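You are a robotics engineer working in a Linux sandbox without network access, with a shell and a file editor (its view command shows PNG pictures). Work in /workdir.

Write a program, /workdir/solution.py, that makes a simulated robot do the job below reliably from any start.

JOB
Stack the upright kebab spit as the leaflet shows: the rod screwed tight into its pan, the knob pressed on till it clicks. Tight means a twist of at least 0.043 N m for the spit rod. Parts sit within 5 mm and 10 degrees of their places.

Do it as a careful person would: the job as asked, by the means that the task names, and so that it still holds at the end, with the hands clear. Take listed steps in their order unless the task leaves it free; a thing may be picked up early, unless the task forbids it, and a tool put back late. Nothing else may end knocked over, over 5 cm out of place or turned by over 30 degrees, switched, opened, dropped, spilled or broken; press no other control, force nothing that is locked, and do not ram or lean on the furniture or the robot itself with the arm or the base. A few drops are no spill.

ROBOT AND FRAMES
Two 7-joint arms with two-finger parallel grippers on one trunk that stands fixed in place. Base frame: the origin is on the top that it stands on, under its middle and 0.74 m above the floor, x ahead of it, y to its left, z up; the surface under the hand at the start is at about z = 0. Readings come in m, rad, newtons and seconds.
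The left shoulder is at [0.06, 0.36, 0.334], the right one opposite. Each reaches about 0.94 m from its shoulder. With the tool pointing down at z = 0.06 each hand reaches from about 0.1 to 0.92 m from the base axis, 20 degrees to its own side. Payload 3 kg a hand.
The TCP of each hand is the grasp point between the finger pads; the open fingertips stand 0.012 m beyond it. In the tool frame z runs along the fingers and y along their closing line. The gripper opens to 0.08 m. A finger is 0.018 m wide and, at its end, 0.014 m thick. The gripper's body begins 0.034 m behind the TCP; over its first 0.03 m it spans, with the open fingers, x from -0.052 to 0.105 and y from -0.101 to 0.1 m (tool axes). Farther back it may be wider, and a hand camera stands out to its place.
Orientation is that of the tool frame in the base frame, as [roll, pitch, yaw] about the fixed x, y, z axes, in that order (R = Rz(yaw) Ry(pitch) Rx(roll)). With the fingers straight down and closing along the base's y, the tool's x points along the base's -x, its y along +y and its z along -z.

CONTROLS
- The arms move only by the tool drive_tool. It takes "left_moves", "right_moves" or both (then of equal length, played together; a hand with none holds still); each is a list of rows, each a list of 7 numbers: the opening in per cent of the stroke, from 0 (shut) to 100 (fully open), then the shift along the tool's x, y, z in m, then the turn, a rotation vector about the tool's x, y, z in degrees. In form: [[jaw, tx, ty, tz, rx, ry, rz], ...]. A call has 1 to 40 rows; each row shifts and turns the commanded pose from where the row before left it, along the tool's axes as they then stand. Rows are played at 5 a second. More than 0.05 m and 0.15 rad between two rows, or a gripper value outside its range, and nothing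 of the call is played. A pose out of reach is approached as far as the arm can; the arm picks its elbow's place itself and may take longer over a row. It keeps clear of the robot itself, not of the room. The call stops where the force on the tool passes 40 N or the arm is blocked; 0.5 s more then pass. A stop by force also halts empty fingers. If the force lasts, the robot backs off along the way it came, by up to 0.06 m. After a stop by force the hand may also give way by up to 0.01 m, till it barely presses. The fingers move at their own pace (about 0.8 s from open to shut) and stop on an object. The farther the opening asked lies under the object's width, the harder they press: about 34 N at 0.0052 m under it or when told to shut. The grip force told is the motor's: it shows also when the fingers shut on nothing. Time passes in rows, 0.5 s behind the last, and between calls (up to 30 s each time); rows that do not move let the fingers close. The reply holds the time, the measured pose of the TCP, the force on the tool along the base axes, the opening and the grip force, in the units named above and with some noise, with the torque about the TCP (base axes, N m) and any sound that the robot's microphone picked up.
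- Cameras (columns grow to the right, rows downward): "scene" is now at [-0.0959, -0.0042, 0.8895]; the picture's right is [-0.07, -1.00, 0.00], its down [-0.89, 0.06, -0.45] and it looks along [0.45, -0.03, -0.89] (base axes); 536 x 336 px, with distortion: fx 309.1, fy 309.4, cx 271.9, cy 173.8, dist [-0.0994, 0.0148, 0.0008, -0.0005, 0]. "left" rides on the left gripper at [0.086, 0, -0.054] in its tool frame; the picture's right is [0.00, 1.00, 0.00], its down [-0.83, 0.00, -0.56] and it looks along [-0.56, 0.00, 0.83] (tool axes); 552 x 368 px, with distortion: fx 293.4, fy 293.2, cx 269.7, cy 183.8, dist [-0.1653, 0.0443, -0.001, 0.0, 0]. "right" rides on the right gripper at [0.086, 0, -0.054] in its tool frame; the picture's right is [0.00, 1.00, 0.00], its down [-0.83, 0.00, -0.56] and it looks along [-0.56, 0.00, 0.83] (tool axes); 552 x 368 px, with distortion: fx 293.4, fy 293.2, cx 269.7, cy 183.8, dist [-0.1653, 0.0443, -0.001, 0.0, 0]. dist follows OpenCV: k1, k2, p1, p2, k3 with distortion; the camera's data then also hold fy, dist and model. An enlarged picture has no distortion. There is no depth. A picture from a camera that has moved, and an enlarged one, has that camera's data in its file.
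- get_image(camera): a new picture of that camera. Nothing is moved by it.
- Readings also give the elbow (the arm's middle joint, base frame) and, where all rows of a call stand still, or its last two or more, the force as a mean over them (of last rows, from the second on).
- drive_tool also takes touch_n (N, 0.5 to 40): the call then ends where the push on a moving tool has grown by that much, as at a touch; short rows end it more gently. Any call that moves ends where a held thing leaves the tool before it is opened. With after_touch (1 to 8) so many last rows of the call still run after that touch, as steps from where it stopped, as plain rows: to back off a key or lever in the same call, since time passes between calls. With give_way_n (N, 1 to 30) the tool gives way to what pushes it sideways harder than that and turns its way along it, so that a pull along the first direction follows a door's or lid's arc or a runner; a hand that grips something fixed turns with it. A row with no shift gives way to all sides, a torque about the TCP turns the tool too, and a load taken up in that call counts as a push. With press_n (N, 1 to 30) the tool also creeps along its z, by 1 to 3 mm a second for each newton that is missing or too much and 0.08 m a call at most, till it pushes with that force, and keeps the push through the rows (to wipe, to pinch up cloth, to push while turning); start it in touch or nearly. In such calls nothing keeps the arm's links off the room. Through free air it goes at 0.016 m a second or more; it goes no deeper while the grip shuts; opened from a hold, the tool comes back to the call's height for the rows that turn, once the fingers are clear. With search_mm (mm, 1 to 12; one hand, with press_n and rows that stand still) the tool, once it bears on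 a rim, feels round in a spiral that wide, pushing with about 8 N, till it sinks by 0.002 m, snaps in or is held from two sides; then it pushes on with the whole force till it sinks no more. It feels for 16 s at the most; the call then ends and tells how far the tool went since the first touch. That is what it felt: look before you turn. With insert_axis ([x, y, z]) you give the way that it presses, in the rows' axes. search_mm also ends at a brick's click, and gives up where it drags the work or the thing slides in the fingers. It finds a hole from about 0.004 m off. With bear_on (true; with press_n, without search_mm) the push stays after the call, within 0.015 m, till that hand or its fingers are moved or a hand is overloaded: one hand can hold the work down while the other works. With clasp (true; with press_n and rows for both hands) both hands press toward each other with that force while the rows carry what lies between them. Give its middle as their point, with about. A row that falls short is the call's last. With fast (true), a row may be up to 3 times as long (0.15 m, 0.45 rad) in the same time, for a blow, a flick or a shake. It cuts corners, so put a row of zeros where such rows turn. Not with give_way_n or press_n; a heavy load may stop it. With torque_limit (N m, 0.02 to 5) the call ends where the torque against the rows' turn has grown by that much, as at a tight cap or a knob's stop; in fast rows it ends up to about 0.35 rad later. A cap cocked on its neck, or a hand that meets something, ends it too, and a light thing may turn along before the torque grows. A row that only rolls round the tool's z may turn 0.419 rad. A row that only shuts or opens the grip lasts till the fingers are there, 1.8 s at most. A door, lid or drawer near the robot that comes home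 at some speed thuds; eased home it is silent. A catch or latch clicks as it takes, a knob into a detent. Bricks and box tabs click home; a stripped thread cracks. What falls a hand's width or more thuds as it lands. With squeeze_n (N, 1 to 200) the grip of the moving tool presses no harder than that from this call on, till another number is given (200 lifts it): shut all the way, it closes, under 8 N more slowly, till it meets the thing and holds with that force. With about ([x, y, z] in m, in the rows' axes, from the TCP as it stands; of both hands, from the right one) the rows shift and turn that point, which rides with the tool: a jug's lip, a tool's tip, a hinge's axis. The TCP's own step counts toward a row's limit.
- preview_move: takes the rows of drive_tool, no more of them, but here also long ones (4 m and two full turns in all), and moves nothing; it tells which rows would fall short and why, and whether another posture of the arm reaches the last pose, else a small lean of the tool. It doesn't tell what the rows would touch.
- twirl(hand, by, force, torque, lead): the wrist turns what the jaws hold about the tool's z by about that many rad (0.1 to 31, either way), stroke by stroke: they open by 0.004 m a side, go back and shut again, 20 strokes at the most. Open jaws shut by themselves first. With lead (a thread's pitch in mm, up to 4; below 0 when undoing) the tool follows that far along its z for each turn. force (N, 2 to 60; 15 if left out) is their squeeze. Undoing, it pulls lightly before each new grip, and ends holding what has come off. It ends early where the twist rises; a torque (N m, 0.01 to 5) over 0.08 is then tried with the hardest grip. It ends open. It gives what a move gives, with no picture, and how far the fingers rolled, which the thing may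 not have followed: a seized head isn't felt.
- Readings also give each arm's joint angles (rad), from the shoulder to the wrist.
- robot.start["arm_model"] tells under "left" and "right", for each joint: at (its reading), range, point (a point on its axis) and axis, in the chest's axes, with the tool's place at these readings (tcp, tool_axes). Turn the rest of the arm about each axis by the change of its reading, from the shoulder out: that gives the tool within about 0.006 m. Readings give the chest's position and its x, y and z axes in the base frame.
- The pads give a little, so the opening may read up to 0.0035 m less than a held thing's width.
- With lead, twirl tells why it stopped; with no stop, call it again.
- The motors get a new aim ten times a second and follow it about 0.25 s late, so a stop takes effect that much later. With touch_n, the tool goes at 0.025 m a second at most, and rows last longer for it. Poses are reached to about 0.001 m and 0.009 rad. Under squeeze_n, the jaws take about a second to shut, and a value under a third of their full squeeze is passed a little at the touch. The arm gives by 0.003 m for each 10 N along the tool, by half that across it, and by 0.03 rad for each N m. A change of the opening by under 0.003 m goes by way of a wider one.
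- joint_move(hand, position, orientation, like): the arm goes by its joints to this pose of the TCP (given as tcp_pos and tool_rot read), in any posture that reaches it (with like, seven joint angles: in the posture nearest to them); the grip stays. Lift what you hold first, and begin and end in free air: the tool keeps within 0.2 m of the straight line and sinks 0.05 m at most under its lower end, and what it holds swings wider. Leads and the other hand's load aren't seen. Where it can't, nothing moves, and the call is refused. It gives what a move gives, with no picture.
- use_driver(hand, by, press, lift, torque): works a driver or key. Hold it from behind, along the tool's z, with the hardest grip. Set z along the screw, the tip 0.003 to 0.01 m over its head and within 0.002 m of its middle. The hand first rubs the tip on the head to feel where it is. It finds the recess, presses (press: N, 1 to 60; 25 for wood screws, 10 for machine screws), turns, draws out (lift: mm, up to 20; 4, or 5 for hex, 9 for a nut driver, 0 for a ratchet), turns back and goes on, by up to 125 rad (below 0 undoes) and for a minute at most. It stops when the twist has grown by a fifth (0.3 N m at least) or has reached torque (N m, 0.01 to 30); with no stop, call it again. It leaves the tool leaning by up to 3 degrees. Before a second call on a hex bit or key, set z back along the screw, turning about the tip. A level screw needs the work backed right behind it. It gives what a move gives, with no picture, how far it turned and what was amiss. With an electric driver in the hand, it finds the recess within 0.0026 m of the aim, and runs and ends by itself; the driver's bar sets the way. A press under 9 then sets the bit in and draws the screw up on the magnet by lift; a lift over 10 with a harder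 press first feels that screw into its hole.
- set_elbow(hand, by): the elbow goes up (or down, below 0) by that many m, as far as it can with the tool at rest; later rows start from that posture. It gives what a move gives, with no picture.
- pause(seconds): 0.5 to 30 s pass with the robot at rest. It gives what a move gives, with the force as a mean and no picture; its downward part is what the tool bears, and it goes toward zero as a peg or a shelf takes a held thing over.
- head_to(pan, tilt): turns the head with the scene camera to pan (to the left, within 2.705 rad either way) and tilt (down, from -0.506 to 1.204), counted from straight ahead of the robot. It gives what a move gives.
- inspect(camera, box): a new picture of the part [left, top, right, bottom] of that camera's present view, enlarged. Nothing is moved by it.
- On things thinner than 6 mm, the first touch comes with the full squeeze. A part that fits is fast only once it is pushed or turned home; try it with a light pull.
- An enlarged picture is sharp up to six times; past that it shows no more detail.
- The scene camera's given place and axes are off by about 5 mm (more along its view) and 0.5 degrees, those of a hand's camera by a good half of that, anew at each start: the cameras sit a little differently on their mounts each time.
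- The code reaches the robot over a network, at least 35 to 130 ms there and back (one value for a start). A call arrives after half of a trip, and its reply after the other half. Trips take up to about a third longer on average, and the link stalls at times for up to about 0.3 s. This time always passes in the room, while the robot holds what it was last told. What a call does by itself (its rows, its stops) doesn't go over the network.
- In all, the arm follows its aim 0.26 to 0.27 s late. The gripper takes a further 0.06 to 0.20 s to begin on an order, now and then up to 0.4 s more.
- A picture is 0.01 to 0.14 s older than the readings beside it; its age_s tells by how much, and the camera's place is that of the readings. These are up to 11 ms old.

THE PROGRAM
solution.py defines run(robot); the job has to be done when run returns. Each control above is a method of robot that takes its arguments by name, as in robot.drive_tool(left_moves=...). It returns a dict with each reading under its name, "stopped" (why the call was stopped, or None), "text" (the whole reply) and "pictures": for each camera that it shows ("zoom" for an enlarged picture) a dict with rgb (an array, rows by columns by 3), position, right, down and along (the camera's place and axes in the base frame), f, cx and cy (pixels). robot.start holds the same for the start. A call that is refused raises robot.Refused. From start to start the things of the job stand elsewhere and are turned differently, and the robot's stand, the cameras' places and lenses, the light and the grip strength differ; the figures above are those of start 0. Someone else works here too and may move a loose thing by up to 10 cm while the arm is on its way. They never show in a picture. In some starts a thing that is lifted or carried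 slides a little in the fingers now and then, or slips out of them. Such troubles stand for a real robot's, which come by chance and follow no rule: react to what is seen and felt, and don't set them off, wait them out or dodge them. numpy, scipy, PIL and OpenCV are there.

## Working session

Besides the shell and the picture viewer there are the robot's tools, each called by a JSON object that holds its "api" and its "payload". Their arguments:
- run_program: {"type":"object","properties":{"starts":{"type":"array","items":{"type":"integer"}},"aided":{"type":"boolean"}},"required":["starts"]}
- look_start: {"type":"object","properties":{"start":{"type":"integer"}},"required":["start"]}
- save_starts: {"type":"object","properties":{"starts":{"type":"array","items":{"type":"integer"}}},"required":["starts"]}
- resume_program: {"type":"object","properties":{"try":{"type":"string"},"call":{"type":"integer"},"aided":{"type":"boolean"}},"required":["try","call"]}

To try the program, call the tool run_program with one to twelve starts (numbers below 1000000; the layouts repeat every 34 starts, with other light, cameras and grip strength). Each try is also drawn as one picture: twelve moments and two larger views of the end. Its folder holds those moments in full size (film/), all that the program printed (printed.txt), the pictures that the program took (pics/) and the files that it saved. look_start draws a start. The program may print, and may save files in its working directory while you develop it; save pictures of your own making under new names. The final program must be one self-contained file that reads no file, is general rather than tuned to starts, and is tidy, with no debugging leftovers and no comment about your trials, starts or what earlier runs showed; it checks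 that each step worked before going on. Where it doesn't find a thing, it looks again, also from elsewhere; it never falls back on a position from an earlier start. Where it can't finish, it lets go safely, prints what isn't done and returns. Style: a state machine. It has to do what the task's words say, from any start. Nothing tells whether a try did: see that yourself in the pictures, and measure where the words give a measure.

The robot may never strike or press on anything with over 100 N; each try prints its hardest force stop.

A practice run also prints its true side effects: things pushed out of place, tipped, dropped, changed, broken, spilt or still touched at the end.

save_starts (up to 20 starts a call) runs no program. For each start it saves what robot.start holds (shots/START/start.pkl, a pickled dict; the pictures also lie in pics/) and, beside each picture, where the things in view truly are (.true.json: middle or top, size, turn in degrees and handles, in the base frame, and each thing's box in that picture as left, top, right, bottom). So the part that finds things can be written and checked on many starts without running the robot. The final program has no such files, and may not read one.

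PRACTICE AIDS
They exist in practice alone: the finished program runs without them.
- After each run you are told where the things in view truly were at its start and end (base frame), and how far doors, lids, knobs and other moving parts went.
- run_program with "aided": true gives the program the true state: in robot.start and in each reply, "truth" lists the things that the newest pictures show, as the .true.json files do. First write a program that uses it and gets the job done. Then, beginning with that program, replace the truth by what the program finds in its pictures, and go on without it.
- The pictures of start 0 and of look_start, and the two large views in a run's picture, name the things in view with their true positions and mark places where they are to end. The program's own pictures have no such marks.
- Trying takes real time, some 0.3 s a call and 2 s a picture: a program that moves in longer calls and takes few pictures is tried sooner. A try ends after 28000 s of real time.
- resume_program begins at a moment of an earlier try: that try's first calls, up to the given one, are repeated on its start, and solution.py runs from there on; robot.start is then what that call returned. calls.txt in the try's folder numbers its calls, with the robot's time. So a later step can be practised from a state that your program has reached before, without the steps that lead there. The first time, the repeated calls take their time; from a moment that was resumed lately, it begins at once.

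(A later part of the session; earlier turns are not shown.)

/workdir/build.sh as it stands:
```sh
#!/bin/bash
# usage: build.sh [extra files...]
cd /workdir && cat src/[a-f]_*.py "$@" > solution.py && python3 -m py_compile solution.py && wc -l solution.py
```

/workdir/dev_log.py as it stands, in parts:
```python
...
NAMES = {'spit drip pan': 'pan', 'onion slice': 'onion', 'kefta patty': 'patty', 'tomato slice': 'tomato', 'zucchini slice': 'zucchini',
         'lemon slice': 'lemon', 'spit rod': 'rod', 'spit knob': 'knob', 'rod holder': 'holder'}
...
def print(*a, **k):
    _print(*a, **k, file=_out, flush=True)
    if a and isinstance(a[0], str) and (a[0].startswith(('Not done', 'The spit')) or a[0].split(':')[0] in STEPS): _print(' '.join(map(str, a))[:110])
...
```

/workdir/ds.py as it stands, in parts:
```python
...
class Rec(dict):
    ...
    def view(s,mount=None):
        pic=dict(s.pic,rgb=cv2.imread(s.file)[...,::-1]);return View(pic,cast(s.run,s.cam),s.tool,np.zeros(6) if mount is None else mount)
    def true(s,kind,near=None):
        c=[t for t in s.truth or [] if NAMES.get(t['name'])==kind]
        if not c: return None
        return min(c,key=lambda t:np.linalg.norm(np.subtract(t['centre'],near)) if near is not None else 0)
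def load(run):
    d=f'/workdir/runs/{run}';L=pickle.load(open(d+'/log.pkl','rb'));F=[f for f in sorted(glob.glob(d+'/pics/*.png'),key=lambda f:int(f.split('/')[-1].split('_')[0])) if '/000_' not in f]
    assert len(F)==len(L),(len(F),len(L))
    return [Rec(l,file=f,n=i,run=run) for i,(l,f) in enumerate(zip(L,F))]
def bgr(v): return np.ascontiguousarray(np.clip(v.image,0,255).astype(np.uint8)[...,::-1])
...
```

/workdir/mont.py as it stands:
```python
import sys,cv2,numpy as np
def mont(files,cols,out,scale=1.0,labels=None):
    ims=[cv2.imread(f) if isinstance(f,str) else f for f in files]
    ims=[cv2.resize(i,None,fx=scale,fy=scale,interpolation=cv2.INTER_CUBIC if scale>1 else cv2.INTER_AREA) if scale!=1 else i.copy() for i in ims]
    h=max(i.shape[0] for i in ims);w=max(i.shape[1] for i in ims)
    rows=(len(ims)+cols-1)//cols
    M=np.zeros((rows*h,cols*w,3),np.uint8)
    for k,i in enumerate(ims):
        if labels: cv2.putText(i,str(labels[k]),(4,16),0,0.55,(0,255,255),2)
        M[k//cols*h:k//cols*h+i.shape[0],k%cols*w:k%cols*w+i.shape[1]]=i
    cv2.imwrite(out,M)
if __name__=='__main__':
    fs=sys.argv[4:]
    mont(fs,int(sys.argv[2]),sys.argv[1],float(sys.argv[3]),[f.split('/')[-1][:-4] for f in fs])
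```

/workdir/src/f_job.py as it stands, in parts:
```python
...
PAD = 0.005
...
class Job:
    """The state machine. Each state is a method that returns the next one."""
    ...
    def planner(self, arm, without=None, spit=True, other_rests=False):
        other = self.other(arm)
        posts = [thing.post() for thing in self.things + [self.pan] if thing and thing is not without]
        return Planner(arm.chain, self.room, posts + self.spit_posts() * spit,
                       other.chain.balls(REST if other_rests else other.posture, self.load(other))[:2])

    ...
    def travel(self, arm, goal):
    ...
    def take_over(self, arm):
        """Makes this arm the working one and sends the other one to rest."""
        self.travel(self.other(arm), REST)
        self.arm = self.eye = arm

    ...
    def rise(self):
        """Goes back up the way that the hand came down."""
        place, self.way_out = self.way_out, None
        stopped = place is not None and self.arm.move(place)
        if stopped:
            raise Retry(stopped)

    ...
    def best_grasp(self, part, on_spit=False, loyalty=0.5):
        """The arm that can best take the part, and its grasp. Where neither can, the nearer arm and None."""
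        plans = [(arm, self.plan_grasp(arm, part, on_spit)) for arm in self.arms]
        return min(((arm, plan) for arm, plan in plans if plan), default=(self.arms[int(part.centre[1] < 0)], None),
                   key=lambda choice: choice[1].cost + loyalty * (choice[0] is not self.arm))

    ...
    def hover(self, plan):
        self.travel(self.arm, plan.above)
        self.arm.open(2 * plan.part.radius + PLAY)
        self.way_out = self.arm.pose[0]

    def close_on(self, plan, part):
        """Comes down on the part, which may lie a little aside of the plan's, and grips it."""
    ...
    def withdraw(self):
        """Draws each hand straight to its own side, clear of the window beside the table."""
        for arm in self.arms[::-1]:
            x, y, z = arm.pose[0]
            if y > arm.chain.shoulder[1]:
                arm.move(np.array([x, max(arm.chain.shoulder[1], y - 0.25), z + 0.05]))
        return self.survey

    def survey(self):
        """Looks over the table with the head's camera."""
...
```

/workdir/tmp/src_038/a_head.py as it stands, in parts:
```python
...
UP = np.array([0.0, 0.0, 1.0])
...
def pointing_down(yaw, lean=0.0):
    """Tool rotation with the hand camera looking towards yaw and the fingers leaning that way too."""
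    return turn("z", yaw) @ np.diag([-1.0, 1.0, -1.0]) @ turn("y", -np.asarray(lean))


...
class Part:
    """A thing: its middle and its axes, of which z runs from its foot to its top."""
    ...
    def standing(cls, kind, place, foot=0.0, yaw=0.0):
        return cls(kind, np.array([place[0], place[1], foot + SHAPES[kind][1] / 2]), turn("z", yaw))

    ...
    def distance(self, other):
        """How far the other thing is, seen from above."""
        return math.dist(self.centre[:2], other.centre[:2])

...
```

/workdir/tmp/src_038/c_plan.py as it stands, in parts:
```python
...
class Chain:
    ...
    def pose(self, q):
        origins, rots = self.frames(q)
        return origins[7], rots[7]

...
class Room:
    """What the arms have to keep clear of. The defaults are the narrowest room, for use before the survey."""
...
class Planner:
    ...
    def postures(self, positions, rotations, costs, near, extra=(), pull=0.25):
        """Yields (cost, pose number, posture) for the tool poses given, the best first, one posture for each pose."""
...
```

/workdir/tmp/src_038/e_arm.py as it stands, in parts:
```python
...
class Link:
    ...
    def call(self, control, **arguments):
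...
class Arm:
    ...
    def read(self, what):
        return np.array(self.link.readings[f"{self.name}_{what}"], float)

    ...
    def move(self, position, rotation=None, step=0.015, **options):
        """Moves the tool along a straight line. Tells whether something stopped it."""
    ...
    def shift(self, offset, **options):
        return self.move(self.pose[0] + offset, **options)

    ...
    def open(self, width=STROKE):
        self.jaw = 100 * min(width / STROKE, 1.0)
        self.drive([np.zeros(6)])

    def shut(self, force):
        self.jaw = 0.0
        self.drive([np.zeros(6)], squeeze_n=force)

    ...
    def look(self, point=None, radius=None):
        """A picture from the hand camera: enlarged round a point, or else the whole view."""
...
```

{"api": "run_program", "payload": {"starts": [85,77,110,111,112,113,114,115,116,117,118,119], "aided": true}}

```text
start 85: the program ran to its end; ended at 1304 s after 653 calls; force stops 0; side effects: none; picture: runs/038_start85/film.png
truly, at the start (base frame, m): spit drip pan middle [0.364, 0.011, 0.01], turned -2.0 degrees; onion slice middle [0.275, -0.149, 0.007], turned 41.0 degrees; kefta patty middle [0.217, 0.205, 0.014], turned 45.0 degrees; tomato slice middle [0.344, -0.351, 0.014], turned 52.0 degrees; kefta patty middle [0.549, 0.266, 0.009], turned 134.0 degrees; zucchini slice middle [0.431, -0.249, 0.015], turned 42.0 degrees; kefta patty middle [0.408, 0.177, 0.017], turned 136.0 degrees; lemon slice middle [0.18, -0.29, 0.006], turned -120.0 degrees; spit rod middle [0.348, 0.31, 0.075], turned -82.0 degrees; spit knob middle [0.136, -0.13, 0.015], turned -117.0 degrees; leaflet middle [0.619, -0.04, 0.133], turned -90.0 degrees; rod holder middle [0.348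, 0.31, 0.02], turned -82.0 degrees; meat board middle [0.37, 0.18, 0.004], turned -90.0 degrees
truly, at the end (base frame, m): spit drip pan middle [0.363, 0.011, 0.01], turned -2.0 degrees; onion slice middle [0.363, 0.011, 0.027], turned 71.0 degrees; kefta patty middle [0.362, 0.011, 0.043], turned 57.0 degrees; tomato slice middle [0.363, 0.012, 0.058], turned 82.0 degrees; kefta patty middle [0.364, 0.011, 0.073], turned 87.0 degrees; zucchini slice middle [0.363, 0.012, 0.088], turned 62.0 degrees; kefta patty middle [0.363, 0.011, 0.104], turned 96.0 degrees; lemon slice middle [0.157, -0.29, 0.006], turned -152.0 degrees; spit rod middle [0.363, 0.011, 0.078], turned -135.0 degrees; spit knob middle [0.136, -0.13, 0.015], turned -117.0 degrees; window sash middle [0.217, 0.653, 0.775], turned to 0.0 degrees (shut 0.0, open 80.0); second left window handle middle [0.779, -0.464, 0.637], turned to 0.0 degrees (shut 0.0, open 90.0); second left window sash middle [0.853, -0.211, 0.775], turned to 0.0 degrees (shut 0.0, open 80.0)
truly, parts that move: window sash turns from 0 (shut) to 80 (open) degrees: 0 at the start, 0 to 0 on the way, 0 at the end; second left window handle turns from 0 (shut) to 90 (open) degrees: 0 at the start, 0 to 0 on the way, 0 at the end; second left window sash turns from 0 (shut) to 80 (open) degrees: 0 at the start, 0 to 0 on the way, 0 at the end
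lemon: the fingers did not close on it
lemon: neither hand can take it
lemon: neither hand can take it
lemon: neither hand can take it
lemon: neither hand can take it
lemon: neither hand can take it
lemon: neither hand can take it
lemon: neither hand can take it
lemon: neither hand can take it
lemon: neither hand can take it
lemon: neither hand can take it
Not done: lemon, knob

start 77: the program ran to its end; ended at 768 s after 351 calls; force stops 0; side effects: none; picture: runs/038_start77/film.png
truly, at the start (base frame, m): spit drip pan middle [0.329, 0.177, 0.01], turned -88.0 degrees; onion slice middle [0.175, 0.004, 0.007], turned 60.0 degrees; kefta patty middle [0.311, 0.322, 0.017], turned 66.0 degrees; tomato slice middle [0.455, -0.031, 0.014], turned -136.0 degrees; zucchini slice middle [0.349, 0.025, 0.014], turned 143.0 degrees; kefta patty middle [0.591, 0.451, 0.009], turned 63.0 degrees; lemon slice middle [0.164, -0.106, 0.006], turned 162.0 degrees; spit rod middle [0.345, 0.519, 0.075], turned -99.0 degrees; spit knob middle [0.481, 0.193, 0.015], turned -13.0 degrees; rod holder middle [0.345, 0.519, 0.02], turned -99.0 degrees; leaflet middle [0.625, 0.16, 0.133], turned -91.0 degrees; meat board middle [0.37, 0.38, 0.004], turned -90.0 degrees; vegetable board middle [0.366, -0.071, 0.004], turned -87.0 degrees
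truly, at the end (base frame, m): spit drip pan middle [0.329, 0.178, 0.01], turned -88.0 degrees; onion slice middle [0.329, 0.178, 0.027], turned 106.0 degrees; kefta patty middle [0.328, 0.178, 0.043], turned 88.0 degrees; tomato slice middle [0.328, 0.178, 0.058], turned -105.0 degrees; kefta patty middle [0.328, 0.179, 0.104], turned 116.0 degrees; zucchini slice middle [0.33, 0.179, 0.088], turned 138.0 degrees; kefta patty middle [0.328, 0.178, 0.073], turned -66.0 degrees; lemon slice middle [0.328, 0.178, 0.119], turned -123.0 degrees; spit rod middle [0.329, 0.178, 0.078], turned -129.0 degrees; spit knob middle [0.329, 0.178, 0.145], turned -24.0 degrees; second left window handle middle [0.779, -0.264, 0.637], turned to 0.0 degrees (shut 0.0, open 90.0)
truly, parts that move: second left window sash turns from 0 (shut) to 80 (open) degrees: 0 at the start, 0 to 0 on the way, 0 at the end; second left window handle turns from 0 (shut) to 90 (open) degrees: 0 at the start, 0 to 0 on the way, 0 at the end
The spit is stacked.

start 110: the program ran to its end; ended at 667 s after 318 calls; force stops 0; side effects: none; picture: runs/038_start110/film.png
truly, at the start (base frame, m): spit drip pan middle [0.275, -0.016, 0.01], turned 127.0 degrees; onion slice middle [0.171, -0.189, 0.007], turned -73.0 degrees; kefta patty middle [0.195, 0.214, 0.009], turned -175.0 degrees; tomato slice middle [0.298, -0.325, 0.014], turned 93.0 degrees; kefta patty middle [0.284, 0.442, 0.009], turned -96.0 degrees; zucchini slice middle [0.512, -0.382, 0.007], turned 90.0 degrees; kefta patty middle [0.537, 0.306, 0.009], turned 130.0 degrees; lemon slice middle [0.461, 0.014, 0.006], turned -167.0 degrees; spit rod middle [0.278, 0.285, 0.075], turned -82.0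 degrees; spit knob middle [0.483, -0.111, 0.015], turned 151.0 degrees; leaflet middle [0.624, -0.003, 0.133], turned -90.0 degrees; meat board middle [0.37, 0.18, 0.004], turned -90.0 degrees; rod holder middle [0.278, 0.285, 0.02], turned -82.0 degrees; vegetable board middle [0.355, -0.256, 0.004], turned -88.0 degrees
truly, at the end (base frame, m): spit drip pan middle [0.275, -0.016, 0.01], turned 127.0 degrees; onion slice middle [0.275, -0.016, 0.027], turned -65.0 degrees; kefta patty middle [0.274, -0.016, 0.073], turned 165.0 degrees; tomato slice middle [0.275, -0.017, 0.058], turned 112.0 degrees; kefta patty middle [0.275, -0.016, 0.043], turned -61.0 degrees; zucchini slice middle [0.275, -0.016, 0.088], turned 160.0 degrees; kefta patty middle [0.274, -0.016, 0.104], turned 65.0 degrees; lemon slice middle [0.276, -0.017, 0.119], turned -177.0 degrees; spit rod middle [0.275, -0.016, 0.078], turned -92.0 degrees; spit knob middle [0.275, -0.016, 0.145], turned 135.0 degrees; window sash middle [0.217, 0.653, 0.775], turned to 0.0 degrees (shut 0.0, open 80.0); second left window handle middle [0.779, -0.465, 0.637], turned to 0.0 degrees (shut 0.0, open 90.0); second left window sash middle [0.853, -0.211, 0.775], turned to 0.0 degrees (shut 0.0, open 80.0)
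truly, parts that move: window sash turns from 0 (shut) to 80 (open) degrees: 0 at the start, 0 to 0 on the way, 0 at the end; second left window sash turns from 0 (shut) to 80 (open) degrees: 0 at the start, 0 to 0 on the way, 0 at the end; second left window handle turns from 0 (shut) to 90 (open) degrees: 0 at the start, 0 to 0 on the way, 0 at the end
The spit is stacked.

start 111: the program ran to its end; ended at 807 s after 386 calls; force stops 0; side effects: none; picture: runs/038_start111/film.png
truly, at the start (base frame, m): spit drip pan middle [0.329, 0.177, 0.01], turned -88.0 degrees; onion slice middle [0.175, 0.004, 0.007], turned 60.0 degrees; kefta patty middle [0.311, 0.322, 0.017], turned 66.0 degrees; tomato slice middle [0.455, -0.031, 0.014], turned -136.0 degrees; zucchini slice middle [0.349, 0.025, 0.014], turned 143.0 degrees; kefta patty middle [0.591, 0.451, 0.009], turned 63.0 degrees; lemon slice middle [0.164, -0.106, 0.006], turned 162.0 degrees; spit rod middle [0.345, 0.519, 0.075], turned -99.0 degrees; spit knob middle [0.481, 0.193, 0.015], turned -13.0 degrees; leaflet middle [0.625, 0.16, 0.133], turned -91.0 degrees; rod holder middle [0.345, 0.519, 0.02], turned -99.0 degrees; vegetable board middle [0.366, -0.071, 0.004], turned -87.0 degrees; meat board middle [0.37, 0.38, 0.004], turned -90.0 degrees
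truly, at the end (base frame, m): spit drip pan middle [0.33, 0.179, 0.01], turned -88.0 degrees; onion slice middle [0.33, 0.18, 0.027], turned 96.0 degrees; kefta patty middle [0.33, 0.179, 0.043], turned 76.0 degrees; tomato slice middle [0.33, 0.179, 0.058], turned -95.0 degrees; kefta patty middle [0.331, 0.179, 0.104], turned 116.0 degrees; zucchini slice middle [0.329, 0.178, 0.088], turned 135.0 degrees; kefta patty middle [0.329, 0.179, 0.073], turned -87.0 degrees; lemon slice middle [0.33, 0.179, 0.119], turned -147.0 degrees; spit rod middle [0.33, 0.179, 0.078], turned -157.0 degrees; spit knob middle [0.33, 0.179, 0.145], turned -7.0 degrees; second left window handle middle [0.779, -0.264, 0.637], turned to 0.0 degrees (shut 0.0, open 90.0)
truly, parts that move: second left window sash turns from 0 (shut) to 80 (open) degrees: 0 at the start, 0 to 0 on the way, 0 at the end; window sash turns from 0 (shut) to 80 (open) degrees: 0 at the start, 0 to 0 on the way, 0 at the end; second left window handle turns from 0 (shut) to 90 (open) degrees: 0 at the start, 0 to 0 on the way, 0 at the end
The spit is stacked.

start 112: the program ran to its end; ended at 708 s after 330 calls; force stops 0; side effects: none; picture: runs/038_start112/film.png
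truly, at the start (base frame, m): spit drip pan middle [0.324, -0.02, 0.01], turned 174.0 degrees; onion slice middle [0.136, -0.194, 0.007], turned 35.0 degrees; kefta patty middle [0.176, 0.161, 0.009], turned -113.0 degrees; tomato slice middle [0.321, -0.26, 0.014], turned 16.0 degrees; kefta patty middle [0.376, 0.136, 0.017], turned -87.0 degrees; zucchini slice middle [0.266, -0.408, 0.007], turned -78.0 degrees; kefta patty middle [0.421, 0.292, 0.009], turned 101.0 degrees; lemon slice middle [0.166, 0.065, 0.006], turned -8.0 degrees; spit rod middle [0.243, 0.322, 0.075], turned -114.0 degrees; spit knob middle [0.462, 0.085, 0.015], turned 141.0 degrees; leaflet middle [0.619, -0.04, 0.133], turned -90.0 degrees; rod holder middle [0.243, 0.322, 0.02], turned -114.0 degrees; meat board middle [0.37, 0.18, 0.004], turned -90.0 degrees; vegetable board middle [0.357, -0.246, 0.004], turned -86.0 degrees
truly, at the end (base frame, m): spit drip pan middle [0.324, -0.022, 0.01], turned 174.0 degrees; onion slice middle [0.324, -0.022, 0.027], turned 75.0 degrees; kefta patty middle [0.323, -0.022, 0.104], turned -127.0 degrees; tomato slice middle [0.324, -0.022, 0.058], turned 36.0 degrees; kefta patty middle [0.324, -0.021, 0.043], turned -124.0 degrees; zucchini slice middle [0.323, -0.022, 0.088], turned 2.0 degrees; kefta patty middle [0.325, -0.022, 0.073], turned 60.0 degrees; lemon slice middle [0.323, -0.022, 0.119], turned -38.0 degrees; spit knob middle [0.324, -0.022, 0.145], turned 141.0 degrees; window sash middle [0.217, 0.653, 0.775], turned to 0.0 degrees (shut 0.0, open 80.0); second left window handle middle [0.779, -0.464, 0.637], turned to 0.0 degrees (shut 0.0, open 90.0); second left window sash middle [0.853, -0.211, 0.775], turned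 to 0.0 degrees (shut 0.0, open 80.0)
truly, parts that move: window sash turns from 0 (shut) to 80 (open) degrees: 0 at the start, 0 to 0 on the way, 0 at the end; second left window sash turns from 0 (shut) to 80 (open) degrees: 0 at the start, 0 to 0 on the way, 0 at the end; second left window handle turns from 0 (shut) to 90 (open) degrees: 0 at the start, 0 to 0 on the way, 0 at the end
The spit is stacked.

start 113: the program ran to its end; ended at 709 s after 321 calls; force stops 0; side effects: none; picture: runs/038_start113/film.png
truly, at the start (base frame, m): spit drip pan middle [0.394, 0.109, 0.01], turned 88.0 degrees; onion slice middle [0.222, -0.011, 0.007], turned -81.0 degrees; kefta patty middle [0.295, 0.413, 0.009], turned 57.0 degrees; tomato slice middle [0.114, -0.175, 0.006], turned 176.0 degrees; kefta patty middle [0.199, 0.104, 0.009], turned 147.0 degrees; zucchini slice middle [0.372, -0.186, 0.015], turned -120.0 degrees; kefta patty middle [0.497, 0.409, 0.009], turned 92.0 degrees; lemon slice middle [0.492, -0.248, 0.014], turned -4.0 degrees; spit rod middle [0.413, 0.409, 0.075], turned -74.0 degrees; spit knob middle [0.358, -0.021, 0.015], turned 59.0 degrees; leaflet middle [0.624, 0.043, 0.133], turned -90.0 degrees; rod holder middle [0.413, 0.409, 0.02], turned -74.0 degrees; meat board middle [0.37, 0.28, 0.004], turned -90.0 degrees; vegetable board middle [0.4, -0.177, 0.004], turned -92.0 degrees
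truly, at the end (base frame, m): spit drip pan middle [0.393, 0.11, 0.01], turned 88.0 degrees; onion slice middle [0.393, 0.11, 0.027], turned -40.0 degrees; kefta patty middle [0.393, 0.109, 0.043], turned 27.0 degrees; tomato slice middle [0.392, 0.11, 0.058], turned -134.0 degrees; kefta patty middle [0.394, 0.109, 0.073], turned 117.0 degrees; zucchini slice middle [0.394, 0.111, 0.088], turned -100.0 degrees; kefta patty middle [0.392, 0.109, 0.104], turned 53.0 degrees; lemon slice middle [0.393, 0.109, 0.119], turned 6.0 degrees; spit rod middle [0.393, 0.11, 0.078], turned -100.0 degrees; spit knob middle [0.393, 0.11, 0.145], turned 59.0 degrees; second left window handle middle [0.779, -0.365, 0.637], turned to 0.0 degrees (shut 0.0, open 90.0)
truly, parts that move: second left window sash turns from 0 (shut) to 80 (open) degrees: 0 at the start, 0 to 0 on the way, 0 at the end; second left window handle turns from 0 (shut) to 90 (open) degrees: 0 at the start, 0 to 0 on the way, 0 at the end
The spit is stacked.

start 114: the program ran to its end; ended at 704 s after 320 calls; force stops 0; side effects: none; picture: runs/038_start114/film.png
truly, at the start (base frame, m): spit drip pan middle [0.36, 0.045, 0.01], turned -88.0 degrees; onion slice middle [0.133, -0.008, 0.007], turned -22.0 degrees; kefta patty middle [0.102, 0.102, 0.009], turned 57.0 degrees; tomato slice middle [0.252, -0.291, 0.014], turned -14.0 degrees; kefta patty middle [0.534, 0.381, 0.009], turned -178.0 degrees; zucchini slice middle [0.547, -0.202, 0.007], turned 123.0 degrees; kefta patty middle [0.367, 0.303, 0.017], turned -84.0 degrees; lemon slice middle [0.345, -0.136, 0.014], turned 86.0 degrees; spit rod middle [0.254, 0.387, 0.075], turned -90.0 degrees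; spit knob middle [0.217, 0.159, 0.015], turned -15.0 degrees; leaflet middle [0.623, 0.09, 0.133], turned -90.0 degrees; rod holder middle [0.254, 0.387, 0.02], turned -90.0 degrees; meat board middle [0.37, 0.28, 0.004], turned -90.0 degrees; vegetable board middle [0.309, -0.211, 0.004], turned -102.0 degrees
truly, at the end (base frame, m): spit drip pan middle [0.359, 0.044, 0.01], turned -88.0 degrees; onion slice middle [0.359, 0.044, 0.027], turned -52.0 degrees; kefta patty middle [0.359, 0.043, 0.104], turned 47.0 degrees; tomato slice middle [0.36, 0.044, 0.058], turned 16.0 degrees; kefta patty middle [0.358, 0.044, 0.043], turned 141.0 degrees; zucchini slice middle [0.36, 0.044, 0.088], turned 143.0 degrees; kefta patty middle [0.361, 0.044, 0.073], turned -104.0 degrees; lemon slice middle [0.359, 0.045, 0.119], turned 106.0 degrees; spit knob middle [0.359, 0.044, 0.145], turned -25.0 degrees; second left window handle middle [0.779, -0.365, 0.637], turned to 0.0 degrees (shut 0.0, open 90.0)
truly, parts that move: second left window handle turns from 0 (shut) to 90 (open) degrees: 0 at the start, 0 to 0 on the way, 0 at the end; second left window sash turns from 0 (shut) to 80 (open) degrees: 0 at the start, 0 to 0 on the way, 0 at the end
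The spit is stacked.

start 115: the program ran to its end; ended at 767 s after 378 calls; force stops 0; side effects: none; picture: runs/038_start115/film.png
truly, at the start (base frame, m): spit drip pan middle [0.26, -0.023, 0.01], turned 126.0 degrees; onion slice middle [0.334, -0.242, 0.015], turned 171.0 degrees; kefta patty middle [0.379, 0.182, 0.017], turned 33.0 degrees; tomato slice middle [0.147, -0.224, 0.006], turned 125.0 degrees; kefta patty middle [0.449, 0.046, 0.009], turned -89.0 degrees; zucchini slice middle [0.424, -0.22, 0.015], turned 67.0 degrees; kefta patty middle [0.16, 0.158, 0.009], turned -75.0 degrees; lemon slice middle [0.441, -0.401, 0.006], turned 66.0 degrees; spit rod middle [0.432, 0.288, 0.075], turned -98.0 degrees; spit knob middle [0.523, -0.298, 0.015], turned -40.0 degrees; leaflet middle [0.619, -0.04, 0.133], turned -90.0 degrees; rod holder middle [0.432, 0.288, 0.02], turned -98.0 degrees; meat board middle [0.37, 0.18, 0.004], turned -90.0 degrees; vegetable board middle [0.34, -0.27, 0.004], turned -90.0 degrees
truly, at the end (base frame, m): spit drip pan middle [0.259, -0.023, 0.01], turned 126.0 degrees; onion slice middle [0.258, -0.023, 0.027], turned 172.0 degrees; kefta patty middle [0.26, -0.023, 0.073], turned -7.0 degrees; tomato slice middle [0.26, -0.022, 0.058], turned 155.0 degrees; kefta patty middle [0.259, -0.023, 0.043], turned -99.0 degrees; zucchini slice middle [0.259, -0.023, 0.088], turned 77.0 degrees; kefta patty middle [0.258, -0.023, 0.104], turned -125.0 degrees; lemon slice middle [0.258, -0.022, 0.119], turned 116.0 degrees; spit rod middle [0.259, -0.023, 0.078], turned -142.0 degrees; spit knob middle [0.259, -0.023, 0.145], turned 59.0 degrees; window sash middle [0.217, 0.653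, 0.775], turned to 0.0 degrees (shut 0.0, open 80.0); second left window handle middle [0.779, -0.465, 0.637], turned to 0.0 degrees (shut 0.0, open 90.0); second left window sash middle [0.853, -0.211, 0.775], turned to 0.0 degrees (shut 0.0, open 80.0)
truly, parts that move: window sash turns from 0 (shut) to 80 (open) degrees: 0 at the start, 0 to 0 on the way, 0 at the end; second left window sash turns from 0 (shut) to 80 (open) degrees: 0 at the start, 0 to 0 on the way, 0 at the end; second left window handle turns from 0 (shut) to 90 (open) degrees: 0 at the start, 0 to 0 on the way, 0 at the end
knob: it does not click
knob: it does not click
knob: it does not click
The spit is stacked.

start 116: the program ran to its end; ended at 751 s after 363 calls; force stops 0; side effects: none; picture: runs/038_start116/film.png
truly, at the start (base frame, m): spit drip pan middle [0.231, -0.058, 0.01], turned -4.0 degrees; onion slice middle [0.411, -0.136, 0.007], turned 159.0 degrees; kefta patty middle [0.137, 0.131, 0.009], turned 7.0 degrees; tomato slice middle [0.285, -0.237, 0.014], turned -32.0 degrees; kefta patty middle [0.521, 0.304, 0.009], turned -13.0 degrees; zucchini slice middle [0.388, -0.297, 0.015], turned -139.0 degrees; kefta patty middle [0.461, 0.204, 0.017], turned 175.0 degrees; lemon slice middle [0.385, 0.024, 0.006], turned -177.0 degrees; spit rod middle [0.351, 0.329, 0.075], turned -94.0 degrees; spit knob middle [0.416, 0.091, 0.015], turned -119.0 degrees; leaflet middle [0.622, -0.031, 0.133], turned -90.0 degrees; rod holder middle [0.351, 0.329, 0.02], turned -94.0 degrees; meat board middle [0.37, 0.18, 0.004], turned -90.0 degrees
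truly, at the end (base frame, m): spit drip pan middle [0.232, -0.058, 0.01], turned -4.0 degrees; onion slice middle [0.231, -0.059, 0.027], turned -162.0 degrees; kefta patty middle [0.232, -0.057, 0.104], turned -83.0 degrees; tomato slice middle [0.232, -0.057, 0.058], turned -2.0 degrees; kefta patty middle [0.233, -0.058, 0.043], turned -52.0 degrees; zucchini slice middle [0.231, -0.057, 0.088], turned 171.0 degrees; kefta patty middle [0.232, -0.057, 0.073], turned 115.0 degrees; lemon slice middle [0.231, -0.057, 0.119], turned -167.0 degrees; spit rod middle [0.232, -0.058, 0.078], turned -104.0 degrees; spit knob middle [0.232, -0.058, 0.145], turned 0.0 degrees; window sash middle [0.217, 0.653, 0.775], turned to 0.0 degrees (shut 0.0, open 80.0); second left window handle middle [0.779, -0.464, 0.637], turned to 0.0 degrees (shut 0.0, open 90.0); second left window sash middle [0.853, -0.211, 0.775], turned to 0.0 degrees (shut 0.0, open 80.0)
truly, parts that move: window sash turns from 0 (shut) to 80 (open) degrees: 0 at the start, 0 to 0 on the way, 0 at the end; second left window sash turns from 0 (shut) to 80 (open) degrees: 0 at the start, 0 to 0 on the way, 0 at the end; second left window handle turns from 0 (shut) to 90 (open) degrees: 0 at the start, 0 to 0 on the way, 0 at the end
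patty: joint_move was refused: it found no way there; nothing moved
knob: it is not where it seemed to be
The spit is stacked.

start 117: the program ran to its end; ended at 735 s after 328 calls; force stops 0; side effects: none; picture: runs/038_start117/film.png
truly, at the start (base frame, m): spit drip pan middle [0.28, 0.039, 0.01], turned -8.0 degrees; onion slice middle [0.376, -0.292, 0.013], turned 99.0 degrees; kefta patty middle [0.123, 0.18, 0.009], turned 90.0 degrees; tomato slice middle [0.467, -0.159, 0.006], turned 33.0 degrees; kefta patty middle [0.37, 0.282, 0.017], turned -36.0 degrees; zucchini slice middle [0.147, -0.21, 0.007], turned 118.0 degrees; kefta patty middle [0.5, 0.351, 0.014], turned -74.0 degrees; lemon slice middle [0.127, -0.088, 0.006], turned 73.0 degrees; spit rod middle [0.298, 0.417, 0.075], turned -111.0 degrees; spit knob middle [0.44, -0.009, 0.015], turned 158.0 degrees; leaflet middle [0.619, 0.06, 0.133], turned -90.0 degrees; rod holder middle [0.298, 0.417, 0.02], turned -111.0 degrees; meat board middle [0.37, 0.28, 0.004], turned -90.0 degrees
truly, at the end (base frame, m): spit drip pan middle [0.281, 0.04, 0.01], turned -8.0 degrees; onion slice middle [0.281, 0.039, 0.027], turned 132.0 degrees; kefta patty middle [0.282, 0.039, 0.043], turned 121.0 degrees; tomato slice middle [0.281, 0.04, 0.058], turned 94.0 degrees; kefta patty middle [0.281, 0.039, 0.073], turned -54.0 degrees; zucchini slice middle [0.28, 0.04, 0.088], turned 68.0 degrees; kefta patty middle [0.281, 0.04, 0.104], turned 110.0 degrees; lemon slice middle [0.281, 0.04, 0.119], turned 124.0 degrees; spit knob middle [0.281, 0.04, 0.145], turned -141.0 degrees; second left window handle middle [0.779, -0.364, 0.637], turned to 0.0 degrees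 (shut 0.0, open 90.0)
truly, parts that move: second left window sash turns from 0 (shut) to 80 (open) degrees: 0 at the start, 0 to 0 on the way, 0 at the end; second left window handle turns from 0 (shut) to 90 (open) degrees: 0 at the start, 0 to 0 on the way, 0 at the end
knob: it is not where it seemed to be
The spit is stacked.

start 118: the program ran to its end; ended at 673 s after 310 calls; force stops 0; side effects: none; picture: runs/038_start118/film.png
truly, at the start (base frame, m): spit drip pan middle [0.299, 0.016, 0.01], turned -78.0 degrees; onion slice middle [0.368, -0.355, 0.007], turned 117.0 degrees; kefta patty middle [0.295, 0.396, 0.009], turned -159.0 degrees; tomato slice middle [0.457, 0.076, 0.006], turned -48.0 degrees; kefta patty middle [0.577, 0.346, 0.009], turned -146.0 degrees; zucchini slice middle [0.456, -0.015, 0.007], turned -46.0 degrees; kefta patty middle [0.406, 0.456, 0.009], turned 112.0 degrees; lemon slice middle [0.396, -0.184, 0.014], turned 86.0 degrees; spit rod middle [0.391, 0.347, 0.075], turned -100.0 degrees; spit knob middle [0.455, -0.316, 0.015], turned 56.0 degrees; leaflet middle [0.619, 0.01, 0.133], turned -90.0 degrees; rod holder middle [0.391, 0.347, 0.02], turned -100.0 degrees; meat board middle [0.37, 0.23, 0.004], turned -90.0 degrees
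truly, at the end (base frame, m): spit drip pan middle [0.297, 0.017, 0.01], turned -79.0 degrees; onion slice middle [0.297, 0.016, 0.027], turned 117.0 degrees; kefta patty middle [0.297, 0.017, 0.043], turned -126.0 degrees; tomato slice middle [0.297, 0.016, 0.058], turned -18.0 degrees; kefta patty middle [0.296, 0.016, 0.104], turned 169.0 degrees; zucchini slice middle [0.297, 0.017, 0.088], turned -65.0 degrees; kefta patty middle [0.298, 0.017, 0.073], turned 72.0 degrees; lemon slice middle [0.298, 0.017, 0.119], turned 95.0 degrees; spit rod middle [0.297, 0.017, 0.078], turned 170.0 degrees; spit knob middle [0.297, 0.017, 0.145], turned 46.0 degrees; second left window handle middle [0.779, -0.414, 0.637], turned to 0.0 degrees (shut 0.0, open 90.0); window sash middle [0.217, 0.703, 0.775], turned to 0.0 degrees (shut 0.0, open 80.0)
truly, parts that move: window sash turns from 0 (shut) to 80 (open) degrees: 0 at the start, 0 to 0 on the way, 0 at the end; second left window sash turns from 0 (shut) to 80 (open) degrees: 0 at the start, 0 to 0 on the way, 0 at the end; second left window handle turns from 0 (shut) to 90 (open) degrees: 0 at the start, 0 to 0 on the way, 0 at the end
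The spit is stacked.

start 119: the program ran to its end; ended at 692 s after 322 calls; force stops 0; side effects: none; picture: runs/038_start119/film.png
truly, at the start (base frame, m): spit drip pan middle [0.364, 0.011, 0.01], turned -2.0 degrees; onion slice middle [0.275, -0.149, 0.007], turned 41.0 degrees; kefta patty middle [0.217, 0.205, 0.014], turned 45.0 degrees; tomato slice middle [0.344, -0.351, 0.014], turned 52.0 degrees; kefta patty middle [0.549, 0.266, 0.009], turned 134.0 degrees; zucchini slice middle [0.431, -0.249, 0.015], turned 42.0 degrees; kefta patty middle [0.408, 0.177, 0.017], turned 136.0 degrees; lemon slice middle [0.18, -0.29, 0.006], turned -120.0 degrees; spit rod middle [0.348, 0.31, 0.075], turned -82.0 degrees; spit knob middle [0.136, -0.13, 0.015], turned -117.0 degrees; leaflet middle [0.619, -0.04, 0.133], turned -90.0 degrees; rod holder middle [0.348, 0.31, 0.02], turned -82.0 degrees; meat board middle [0.37, 0.18, 0.004], turned -90.0 degrees; vegetable board middle [0.372, -0.315, 0.004], turned -94.0 degrees
truly, at the end (base frame, m): spit drip pan middle [0.365, 0.011, 0.01], turned -2.0 degrees; onion slice middle [0.365, 0.011, 0.027], turned 34.0 degrees; kefta patty middle [0.365, 0.011, 0.104], turned 17.0 degrees; tomato slice middle [0.365, 0.011, 0.058], turned 111.0 degrees; kefta patty middle [0.364, 0.01, 0.073], turned 94.0 degrees; zucchini slice middle [0.365, 0.011, 0.088], turned 55.0 degrees; kefta patty middle [0.364, 0.01, 0.043], turned 96.0 degrees; lemon slice middle [0.364, 0.011, 0.119], turned -119.0 degrees; spit rod middle [0.365, 0.011, 0.078], turned -85.0 degrees; spit knob middle [0.365, 0.011, 0.145], turned -87.0 degrees; window sash middle [0.217, 0.653, 0.775], turned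 to 0.0 degrees (shut 0.0, open 80.0); second left window handle middle [0.779, -0.464, 0.637], turned to 0.0 degrees (shut 0.0, open 90.0); second left window sash middle [0.853, -0.211, 0.775], turned to 0.0 degrees (shut 0.0, open 80.0)
truly, parts that move: window sash turns from 0 (shut) to 80 (open) degrees: 0 at the start, 0 to 0 on the way, 0 at the end; second left window sash turns from 0 (shut) to 80 (open) degrees: 0 at the start, 0 to 0 on the way, 0 at the end; second left window handle turns from 0 (shut) to 90 (open) degrees: 0 at the start, 0 to 0 on the way, 0 at the end
The spit is stacked.
```

```bash
cd /workdir; grep -B8 -A3 -m1 "did not close" runs/038_start85/log.txt | cut -c1-220; grep -A3 "HOVER lemon" runs/033_start85/log.txt runs/038_start119/log.txt| cut -c1-220; echo; grep -A40 "HOVER knob" runs/038_start115/log.txt | grep -v "THINGS\|survey\|recover" | cut -c1-220 | head -50; for s in 116 117; do grep -B4 -A6 "not where it seemed" runs/038_start$s/log.txt | cut -c1-200; done; grep -B6 -A3 "patty: joint_move" runs/038_start116/log.txt | cut -c1-220
```

```text
  IN patty [0. 0.] foot 0.1218 [0.3 0.4]
      fit_pan thread_slice d=[ 0.3 -0.3] s=[0.78] err [0.5 0.4 0. ] tilt 0
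      fit_pan verify d=[ 0.3 -0.3] s=[0.81] err [0.5 0.4 0. ] tilt 0
      fit_on_spit dz=1.4 s=[0.84] err [0.5 0.6 1.4] tilt 0
583s verify lemon left pics=72 cpu=0.8
      fit_loose lemon [ 0.1802 -0.2903  0.0065] tilt 0.0 s=[0.9  0.77] err [ 0.2 -0.3  0.5] tilt 0
  HOVER lemon left lean=-18 cost=6.0 z=0.0152
      fit_loose lemon [ 0.1802 -0.2903  0.0065] tilt 0.0 s=[0.9  0.78 0.88] err [ 0.2 -0.3  0.5] tilt 0
lemon: the fingers did not close on it
616s recover lemon left pics=75 cpu=0.0
  THINGS lem 1.20 [ 0.15 -0.29] hol 0.92 [0.35 0.31] kno 0.89 [ 0.14 -0.13]
624s survey lemon left pics=82 cpu=2.4
runs/033_start85/log.txt:  HOVER lemon left lean=-18 cost=5.7 z=0.0150
runs/033_start85/log.txt-      fit_loose lemon [ 0.1804 -0.2903  0.0068] tilt 0.0 s=[0.89 0.88 0.89] err [ 0.4 -0.3  0.8] tilt 0
runs/033_start85/log.txt-lemon: the fingers did not close on it
runs/033_start85/log.txt-639s recover lemon left pics=75 cpu=0.0
--
runs/038_start119/log.txt:  HOVER lemon left lean=-18 cost=6.8 z=0.0159
runs/038_start119/log.txt-      fit_loose lemon [ 0.179  -0.2908  0.0059] tilt 0.0 s=[0.83 0.9  0.88] err [-1.  -0.8 -0.1] tilt 0
runs/038_start119/log.txt-      fit_pan carry d=[-1.7 -0.4] s=[0.77] err [-0.4 -0.1  0. ] tilt 0
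runs/038_start119/log.txt-      fit_held d=[0.8 0.8 0.4] tip=[-0.5  0.3] s=[0.87] err [ 0.4 -0.4  0.9] tilt 0

  HOVER knob right lean=9 cost=3.1 z=0.0196
      fit_loose knob [ 0.5238 -0.2992  0.0153] tilt 0.0 s=[0.75 0.76 0.81] err [ 0.8 -1.2  0.3] tilt 0
      fit_pan carry d=[-0.5  0.1] s=[0.83] err [ 0.4 -0.3  0. ] tilt 0
      fit_held d=[ 0.3 -1.2 -0.8] tip=[-0.4 -0.4] s=[0.68] err [ 1.1 -0.6  1.1] tilt 0
  IN knob [0. 0.] foot 0.1388 [-0.3 -0.5]
    [set_knob] drive_tool t=639.4 p=[ 0.2607 -0.0219  0.1502] F=[ 1.5 -1.5 -2.8] w=0.0252 foot=0.1309 [ 0.4 -0.3]  ['heard: snap']
      fit_pan verify d=[-0.4  0. ] s=[0.79] err [ 0.1 -0.2  0. ] tilt 0
      fit_on_spit dz=0.7 s=[0.8] err [ 0.  -0.4  0.7] tilt 0
644s verify knob right pics=87 cpu=0.5
  HOVER knob right lean=0 cost=1.4 z=0.0190
      fit_pan press_knob d=[0.2 0.1] s=[0.81] err [ 0.3 -0.2  0. ] tilt 0
    [press_knob] drive_tool t=652.1 p=[ 0.2587 -0.0222  0.1722] F=[ 0.3  0.1 -0.9] w=0.0  stopped in row 8 (right hand): TOUCH []
    [press_knob] drive_tool t=653.5 p=[ 0.259  -0.022   0.1722] F=[-0.5 -0.4  1.2] w=0.0  stopped in row 4 (right hand): TOUCH []
knob: it does not click
      fit_pan verify d=[0.5 0.1] s=[0.81] err [ 0.8 -0.   0. ] tilt 0
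      fit_on_spit dz=0.6 s=[0.81] err [ 0.9 -0.1  0.6] tilt 0
674s verify knob right pics=97 cpu=0.4
  HOVER knob right lean=0 cost=1.9 z=0.0190
      fit_pan press_knob d=[-0.3 -0. ] s=[0.8] err [ 0.4 -0.1  0. ] tilt 0
    [press_knob] drive_tool t=687.7 p=[ 0.26   -0.0216  0.1719] F=[0.5 0.5 0.1] w=0.0001  stopped in row 9 (right hand): TOUCH []
    [press_knob] drive_tool t=689.0 p=[ 0.2596 -0.0222  0.1722] F=[0.2 0.  0.1] w=0.0001  stopped in row 4 (right hand): TOUCH []
knob: it does not click
      fit_pan verify d=[-0.3 -0.1] s=[0.8] err [ 0.2 -0.2  0. ] tilt 0
      fit_on_spit dz=1.0 s=[0.79] err [ 0.1 -0.2  1. ] tilt 0
707s verify knob right pics=107 cpu=0.4
  HOVER knob right lean=0 cost=1.6 z=0.0190
      fit_pan press_knob d=[ 0.2 -0.4] s=[0.8] err [ 0.4 -0.6  0. ] tilt 0
    [press_knob] drive_tool t=717.7 p=[ 0.2595 -0.0214  0.1722] F=[ 0.5 -0.4  0.8] w=0.0  stopped in row 8 (right hand): TOUCH []
    [press_knob] drive_tool t=719.0 p=[ 0.2597 -0.0224  0.172 ] F=[-0.2 -0.1  0.2] w=0.0  stopped in row 4 (right hand): TOUCH []
knob: it does not click
      fit_pan verify d=[0.5 0.2] s=[0.8] err [ 0.9 -0.4  0. ] tilt 0
      fit_on_spit dz=1.1 s=[0.78] err [ 1.1 -0.4  1.1] tilt 0
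736s verify knob right pics=117 cpu=0.5
  HOVER knob right lean=0 cost=1.7 z=0.0190
      fit_pan press_knob d=[-0.8 -0.1] s=[0.8] err [ 0.1 -0.5  0. ] tilt 0
    [press_knob] drive_tool t=748.4 p=[ 0.2592 -0.0221  0.172 ] F=[ 0.2 -0.3  1. ] w=0.0  stopped in row 8 (right hand): TOUCH []
    [press_knob] drive_tool t=749.7 p=[ 0.2599 -0.0223  0.1719] F=[ 0.  -0.4  0.1] w=0.0  stopped in row 4 (right hand): TOUCH []
    [press_knob] drive_tool t=751.3 p=[ 0.2608 -0.0222  0.172 ] F=[ 0.3 -0.2  1.1] w=0.0  stopped in row 5 (right hand): TOUCH []
      fit_pan verify d=[0.9 0.5] s=[0.8] err [ 1. -0.  0.] tilt 0
      fit_on_spit dz=0.8 s=[0.82] err [ 1.1 -0.   0.8] tilt 0
759s verify knob right pics=120 cpu=0.5
The spit is stacked.
767s finish knob right pics=120 cpu=0.0
      fit_pan thread_slice d=[ 0.1 -0.2] s=[0.76] err [0.6 0.7 0. ] tilt 0
      fit_pan verify d=[-0.5 -0.6] s=[0.82] err [-0.   0.3  0. ] tilt 0
      fit_on_spit dz=1.5 s=[0.89] err [2.3 0.  1.5] tilt 0
673s verify knob right pics=89 cpu=1.0
knob: it is not where it seemed to be
678s recover knob right pics=90 cpu=0.0
  THINGS hol 0.90 [0.35 0.32] kno 0.81 [ 0.51 -0.52] kno 0.77 [0.42 0.08]
684s survey knob right pics=97 cpu=2.4
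      fit_loose knob [0.4154 0.0905 0.0155] tilt 0.0 s=[0.83 0.81] err [-0.6 -0.5  0.5] tilt 0
  HOVER knob left lean=0 cost=2.3 z=0.0190
      fit_loose knob [0.4154 0.0906 0.0153] tilt 0.0 s=[0.83 0.81 0.85] err [-0.6 -0.4  0.3] tilt 0
648s verify knob left pics=78 cpu=0.8
      fit_loose knob [ 0.4404 -0.0085  0.0156] tilt 0.0 s=[0.8 0.8] err [0.4 0.5 0.6] tilt 0
  HOVER knob left lean=0 cost=1.6 z=0.0190
      fit_loose knob [ 0.4404 -0.0085  0.0156] tilt 0.0 s=[0.8  0.8  0.18] err [-24.6 -79.5   0.6] tilt 0
knob: it is not where it seemed to be
658s recover knob left pics=81 cpu=0.0
  THINGS kno 0.99 [0.47 0.07] hol 0.88 [0.31 0.42]
667s survey knob left pics=86 cpu=2.2
      fit_loose knob [0.4662 0.0714 0.0155] tilt 0.0 s=[0.82 0.78] err [1.2 0.4 0.5] tilt 0
  HOVER knob left lean=0 cost=2.9 z=0.0190
      fit_loose knob [0.4662 0.0713 0.0155] tilt 0.0 s=[0.82 0.77 0.83] err [1.2 0.3 0.5] tilt 0
      fit_loose patty [0.1361 0.1304 0.0097] tilt 0.0 s=[0.89 0.85] err [-0.9 -0.6  0.7] tilt 0
  HOVER patty left lean=0 cost=3.4 z=0.0150
    REFUSED grasp joint_move was refused: it found no way there; nothing moved [0.35779299162089234, 0.19862198724451144, 0.15016849389265519]
    REFUSED grasp joint_move was refused: it found no way there; nothing moved [0.35549688961325565, 0.1599347310303617, 0.11374277112871939]
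    REFUSED grasp joint_move was refused: it found no way there; nothing moved [0.35549688961325565, 0.1599347310303617, 0.11374277112871939]
    REFUSED grasp joint_move was refused: it found no way there; nothing moved [0.35549688961325565, 0.1599347310303617, 0.11374277112871939]
patty: joint_move was refused: it found no way there; nothing moved
560s recover patty left pics=66 cpu=0.0
  THINGS lem 1.20 [0.37 0.01] hol 0.89 [0.35 0.32] kno 0.80 [ 0.51 -0.52] pat 0.80 [0.13 0.12] kno 0.77 [0.41 0.08]
568s survey patty left pics=73 cpu=3.6
```

```bash
cd /workdir && cat > t57.py <<'EOF'
exec(open('ds.py').read()); ims=[]
for run in ('033_start85','038_start85','038_start119'):
    R=load(run); r=[r for r in R if r.state=='grasp' and r.kind=='lemon'][0]
    p,rot=r.tool; c=np.array(r.true('lemon')['centre']); print(run,r.n,p,'x',rot[:,0],'y',rot[:,1],'z',rot[:,2],'part in tool',rot.T@(c-p),r.width)
    ims.append(cv2.resize(bgr(r.view()),(414,276)))
cv2.imwrite('tmp/a.png',np.hstack(ims))
EOF
python3 t57.py; grep -n "" runs/038_start85/calls.txt | awk '$2>600 && $2<625'
```

```text
033_start85 74 [ 0.1921 -0.2702  0.0825] x [ 0.4754  0.8231 -0.3108] y [ 0.8662 -0.4997  0.0015] z [-0.1541 -0.2699 -0.9505] part in tool [ 0.0017 -0.0007  0.0799] 0.066
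038_start85 74 [ 0.203  -0.2908  0.0825] x [ 0.9517  0.0048 -0.307 ] y [ 0.0045 -1.     -0.0015] z [-0.307   0.0001 -0.9517] part in tool [ 0.0016 -0.0008  0.0799] 0.0659
038_start119 72 [ 0.2078 -0.2912  0.0823] x [ 0.9517  0.0029 -0.307 ] y [ 0.0035 -1.      0.0015] z [-0.307  -0.0025 -0.9517] part in tool [-0.003  -0.0014  0.0811] 0.066
258:258 600.4 s joint_move
259:259 602.7 s drive_tool
260:260 602.8 s inspect
261:261 606.8 s drive_tool
262:262 609.0 s drive_tool
263:263 612.5 s drive_tool
264:264 613.9 s drive_tool
265:265 615.9 s drive_tool
266:266 618.9 s joint_move
267:267 621.8 s joint_move
268:268 623.4 s joint_move
269:269 624.5 s head_to
270:270 624.6 s get_image
271:271 624.8 s inspect
272:272 624.9 s inspect
```

View /workdir/tmp/a.png

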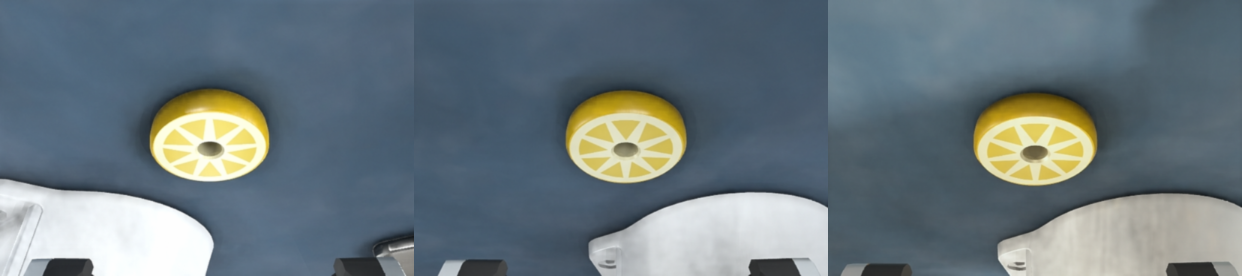

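```bash
cd /workdir
cat > dev_grip.py <<'EOF'


def run(robot):
    job = JOB[0] = Job(robot); link = job.link
    job.withdraw(); job.survey()
    def truth(kind, near):
        job.arm.look()
        c = [t for t in TRUTH[0] if NAMES.get(t['name']) == kind]
        return np.array(min(c, key=lambda t: np.linalg.norm(np.subtract(t['centre'], near)))['centre']) if c else near
    arm = job.arms[1]; job.take_over(arm)
    lemon = Part.standing('lemon', (.18, -.29)); job.things = [t for t in job.things if t.kind != 'lemon']
    a, plan = job.best_grasp(lemon); job.take_over(a); arm = a
    plan.position += plan.rotation[:, 0] * [1, 1, 0] * .005
    job.hover(plan); job.close_on(plan, lemon); job.rise()
    spot = np.array([.2, -.02, 0])
    rot = plan.rotation
    P = job.planner(arm)
    def goto(p, r):
        for _, _, q in job.planner(arm).postures(p[None], r[None], np.zeros(1), arm.posture): job.travel(arm, q); return True
    spot = np.array([.46, .0, 0]); job.things = [t for t in job.things if t.distance(Part.standing('lemon', spot)) > .03]
    spot = np.array([.5, -.1, 0]); job.room = Room(.52, .7, .56, (-.26, .18))
    spot = np.array([.24, .03, 0])
    r = pointing_down(0.0, math.radians(-18))
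    goto(spot + UP * .09, r); arm.move(spot + UP * .0165, r, step=.004, touch_n=3); arm.open(.066); job.held = None; arm.shift(UP * .05)
    job.pan = Part.standing('pan', (5, 5)); c = truth('lemon', spot)
    for lean, dx, dz, squeeze in TRIALS:
        r = pointing_down(0.0, math.radians(lean))
        want = np.array([c[0], c[1], .01]) + pointing_down(0.0)[:, 0] * dx - PAD * r[:, 2] + UP * dz
        arm.move(want + UP * .03, r); arm.move(want + UP * .008, r, touch_n=4); t = arm.move(want, r, step=.002, touch_n=3)
        p0 = arm.pose[0]; arm.shut(squeeze); w = float(arm.read('width')); link.call('pause', seconds=1); w2 = float(arm.read('width'))
        arm.open(.066); arm.shift(UP * .04)
        c2 = truth('lemon', c)
        print('TRIAL', lean, dx, dz, squeeze, 'touch' if t else '', 'z', round(p0[2], 4), 'in tool', (r.T @ (c - p0) * 1000).round(1), 'w', w, w2, 'moved', ((c2 - c)[:2] * 1000).round(0))
        c = c2
TRIALS = [(0, 0, 0, 15), (-9, 0, 0, 15), (-18, 0, .0004, 15), (18, 0, .0004, 15), (-18, .003, .0004, 15), (-18, .006, .0004, 15), (18, -.003, .0004, 15), (18, -.006, .0004, 15),
          (0, 0, .0025, 15), (0, .006, 0, 15), (0, -.006, 0, 15), (-9, 0, .002, 15), (9, 0, .002, 15), (-27, 0, .001, 15), (27, 0, .001, 15), (-27, .006, .001, 15), (27, -.006, .001, 15),
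          (-18, 0, -.0008, 15), (18, 0, -.0008, 15), (-18, 0, .0004, 6), (18, 0, .0004, 6)]
EOF
./build.sh dev_log.py dev_grip.py
```

```text
1701 solution.py
```

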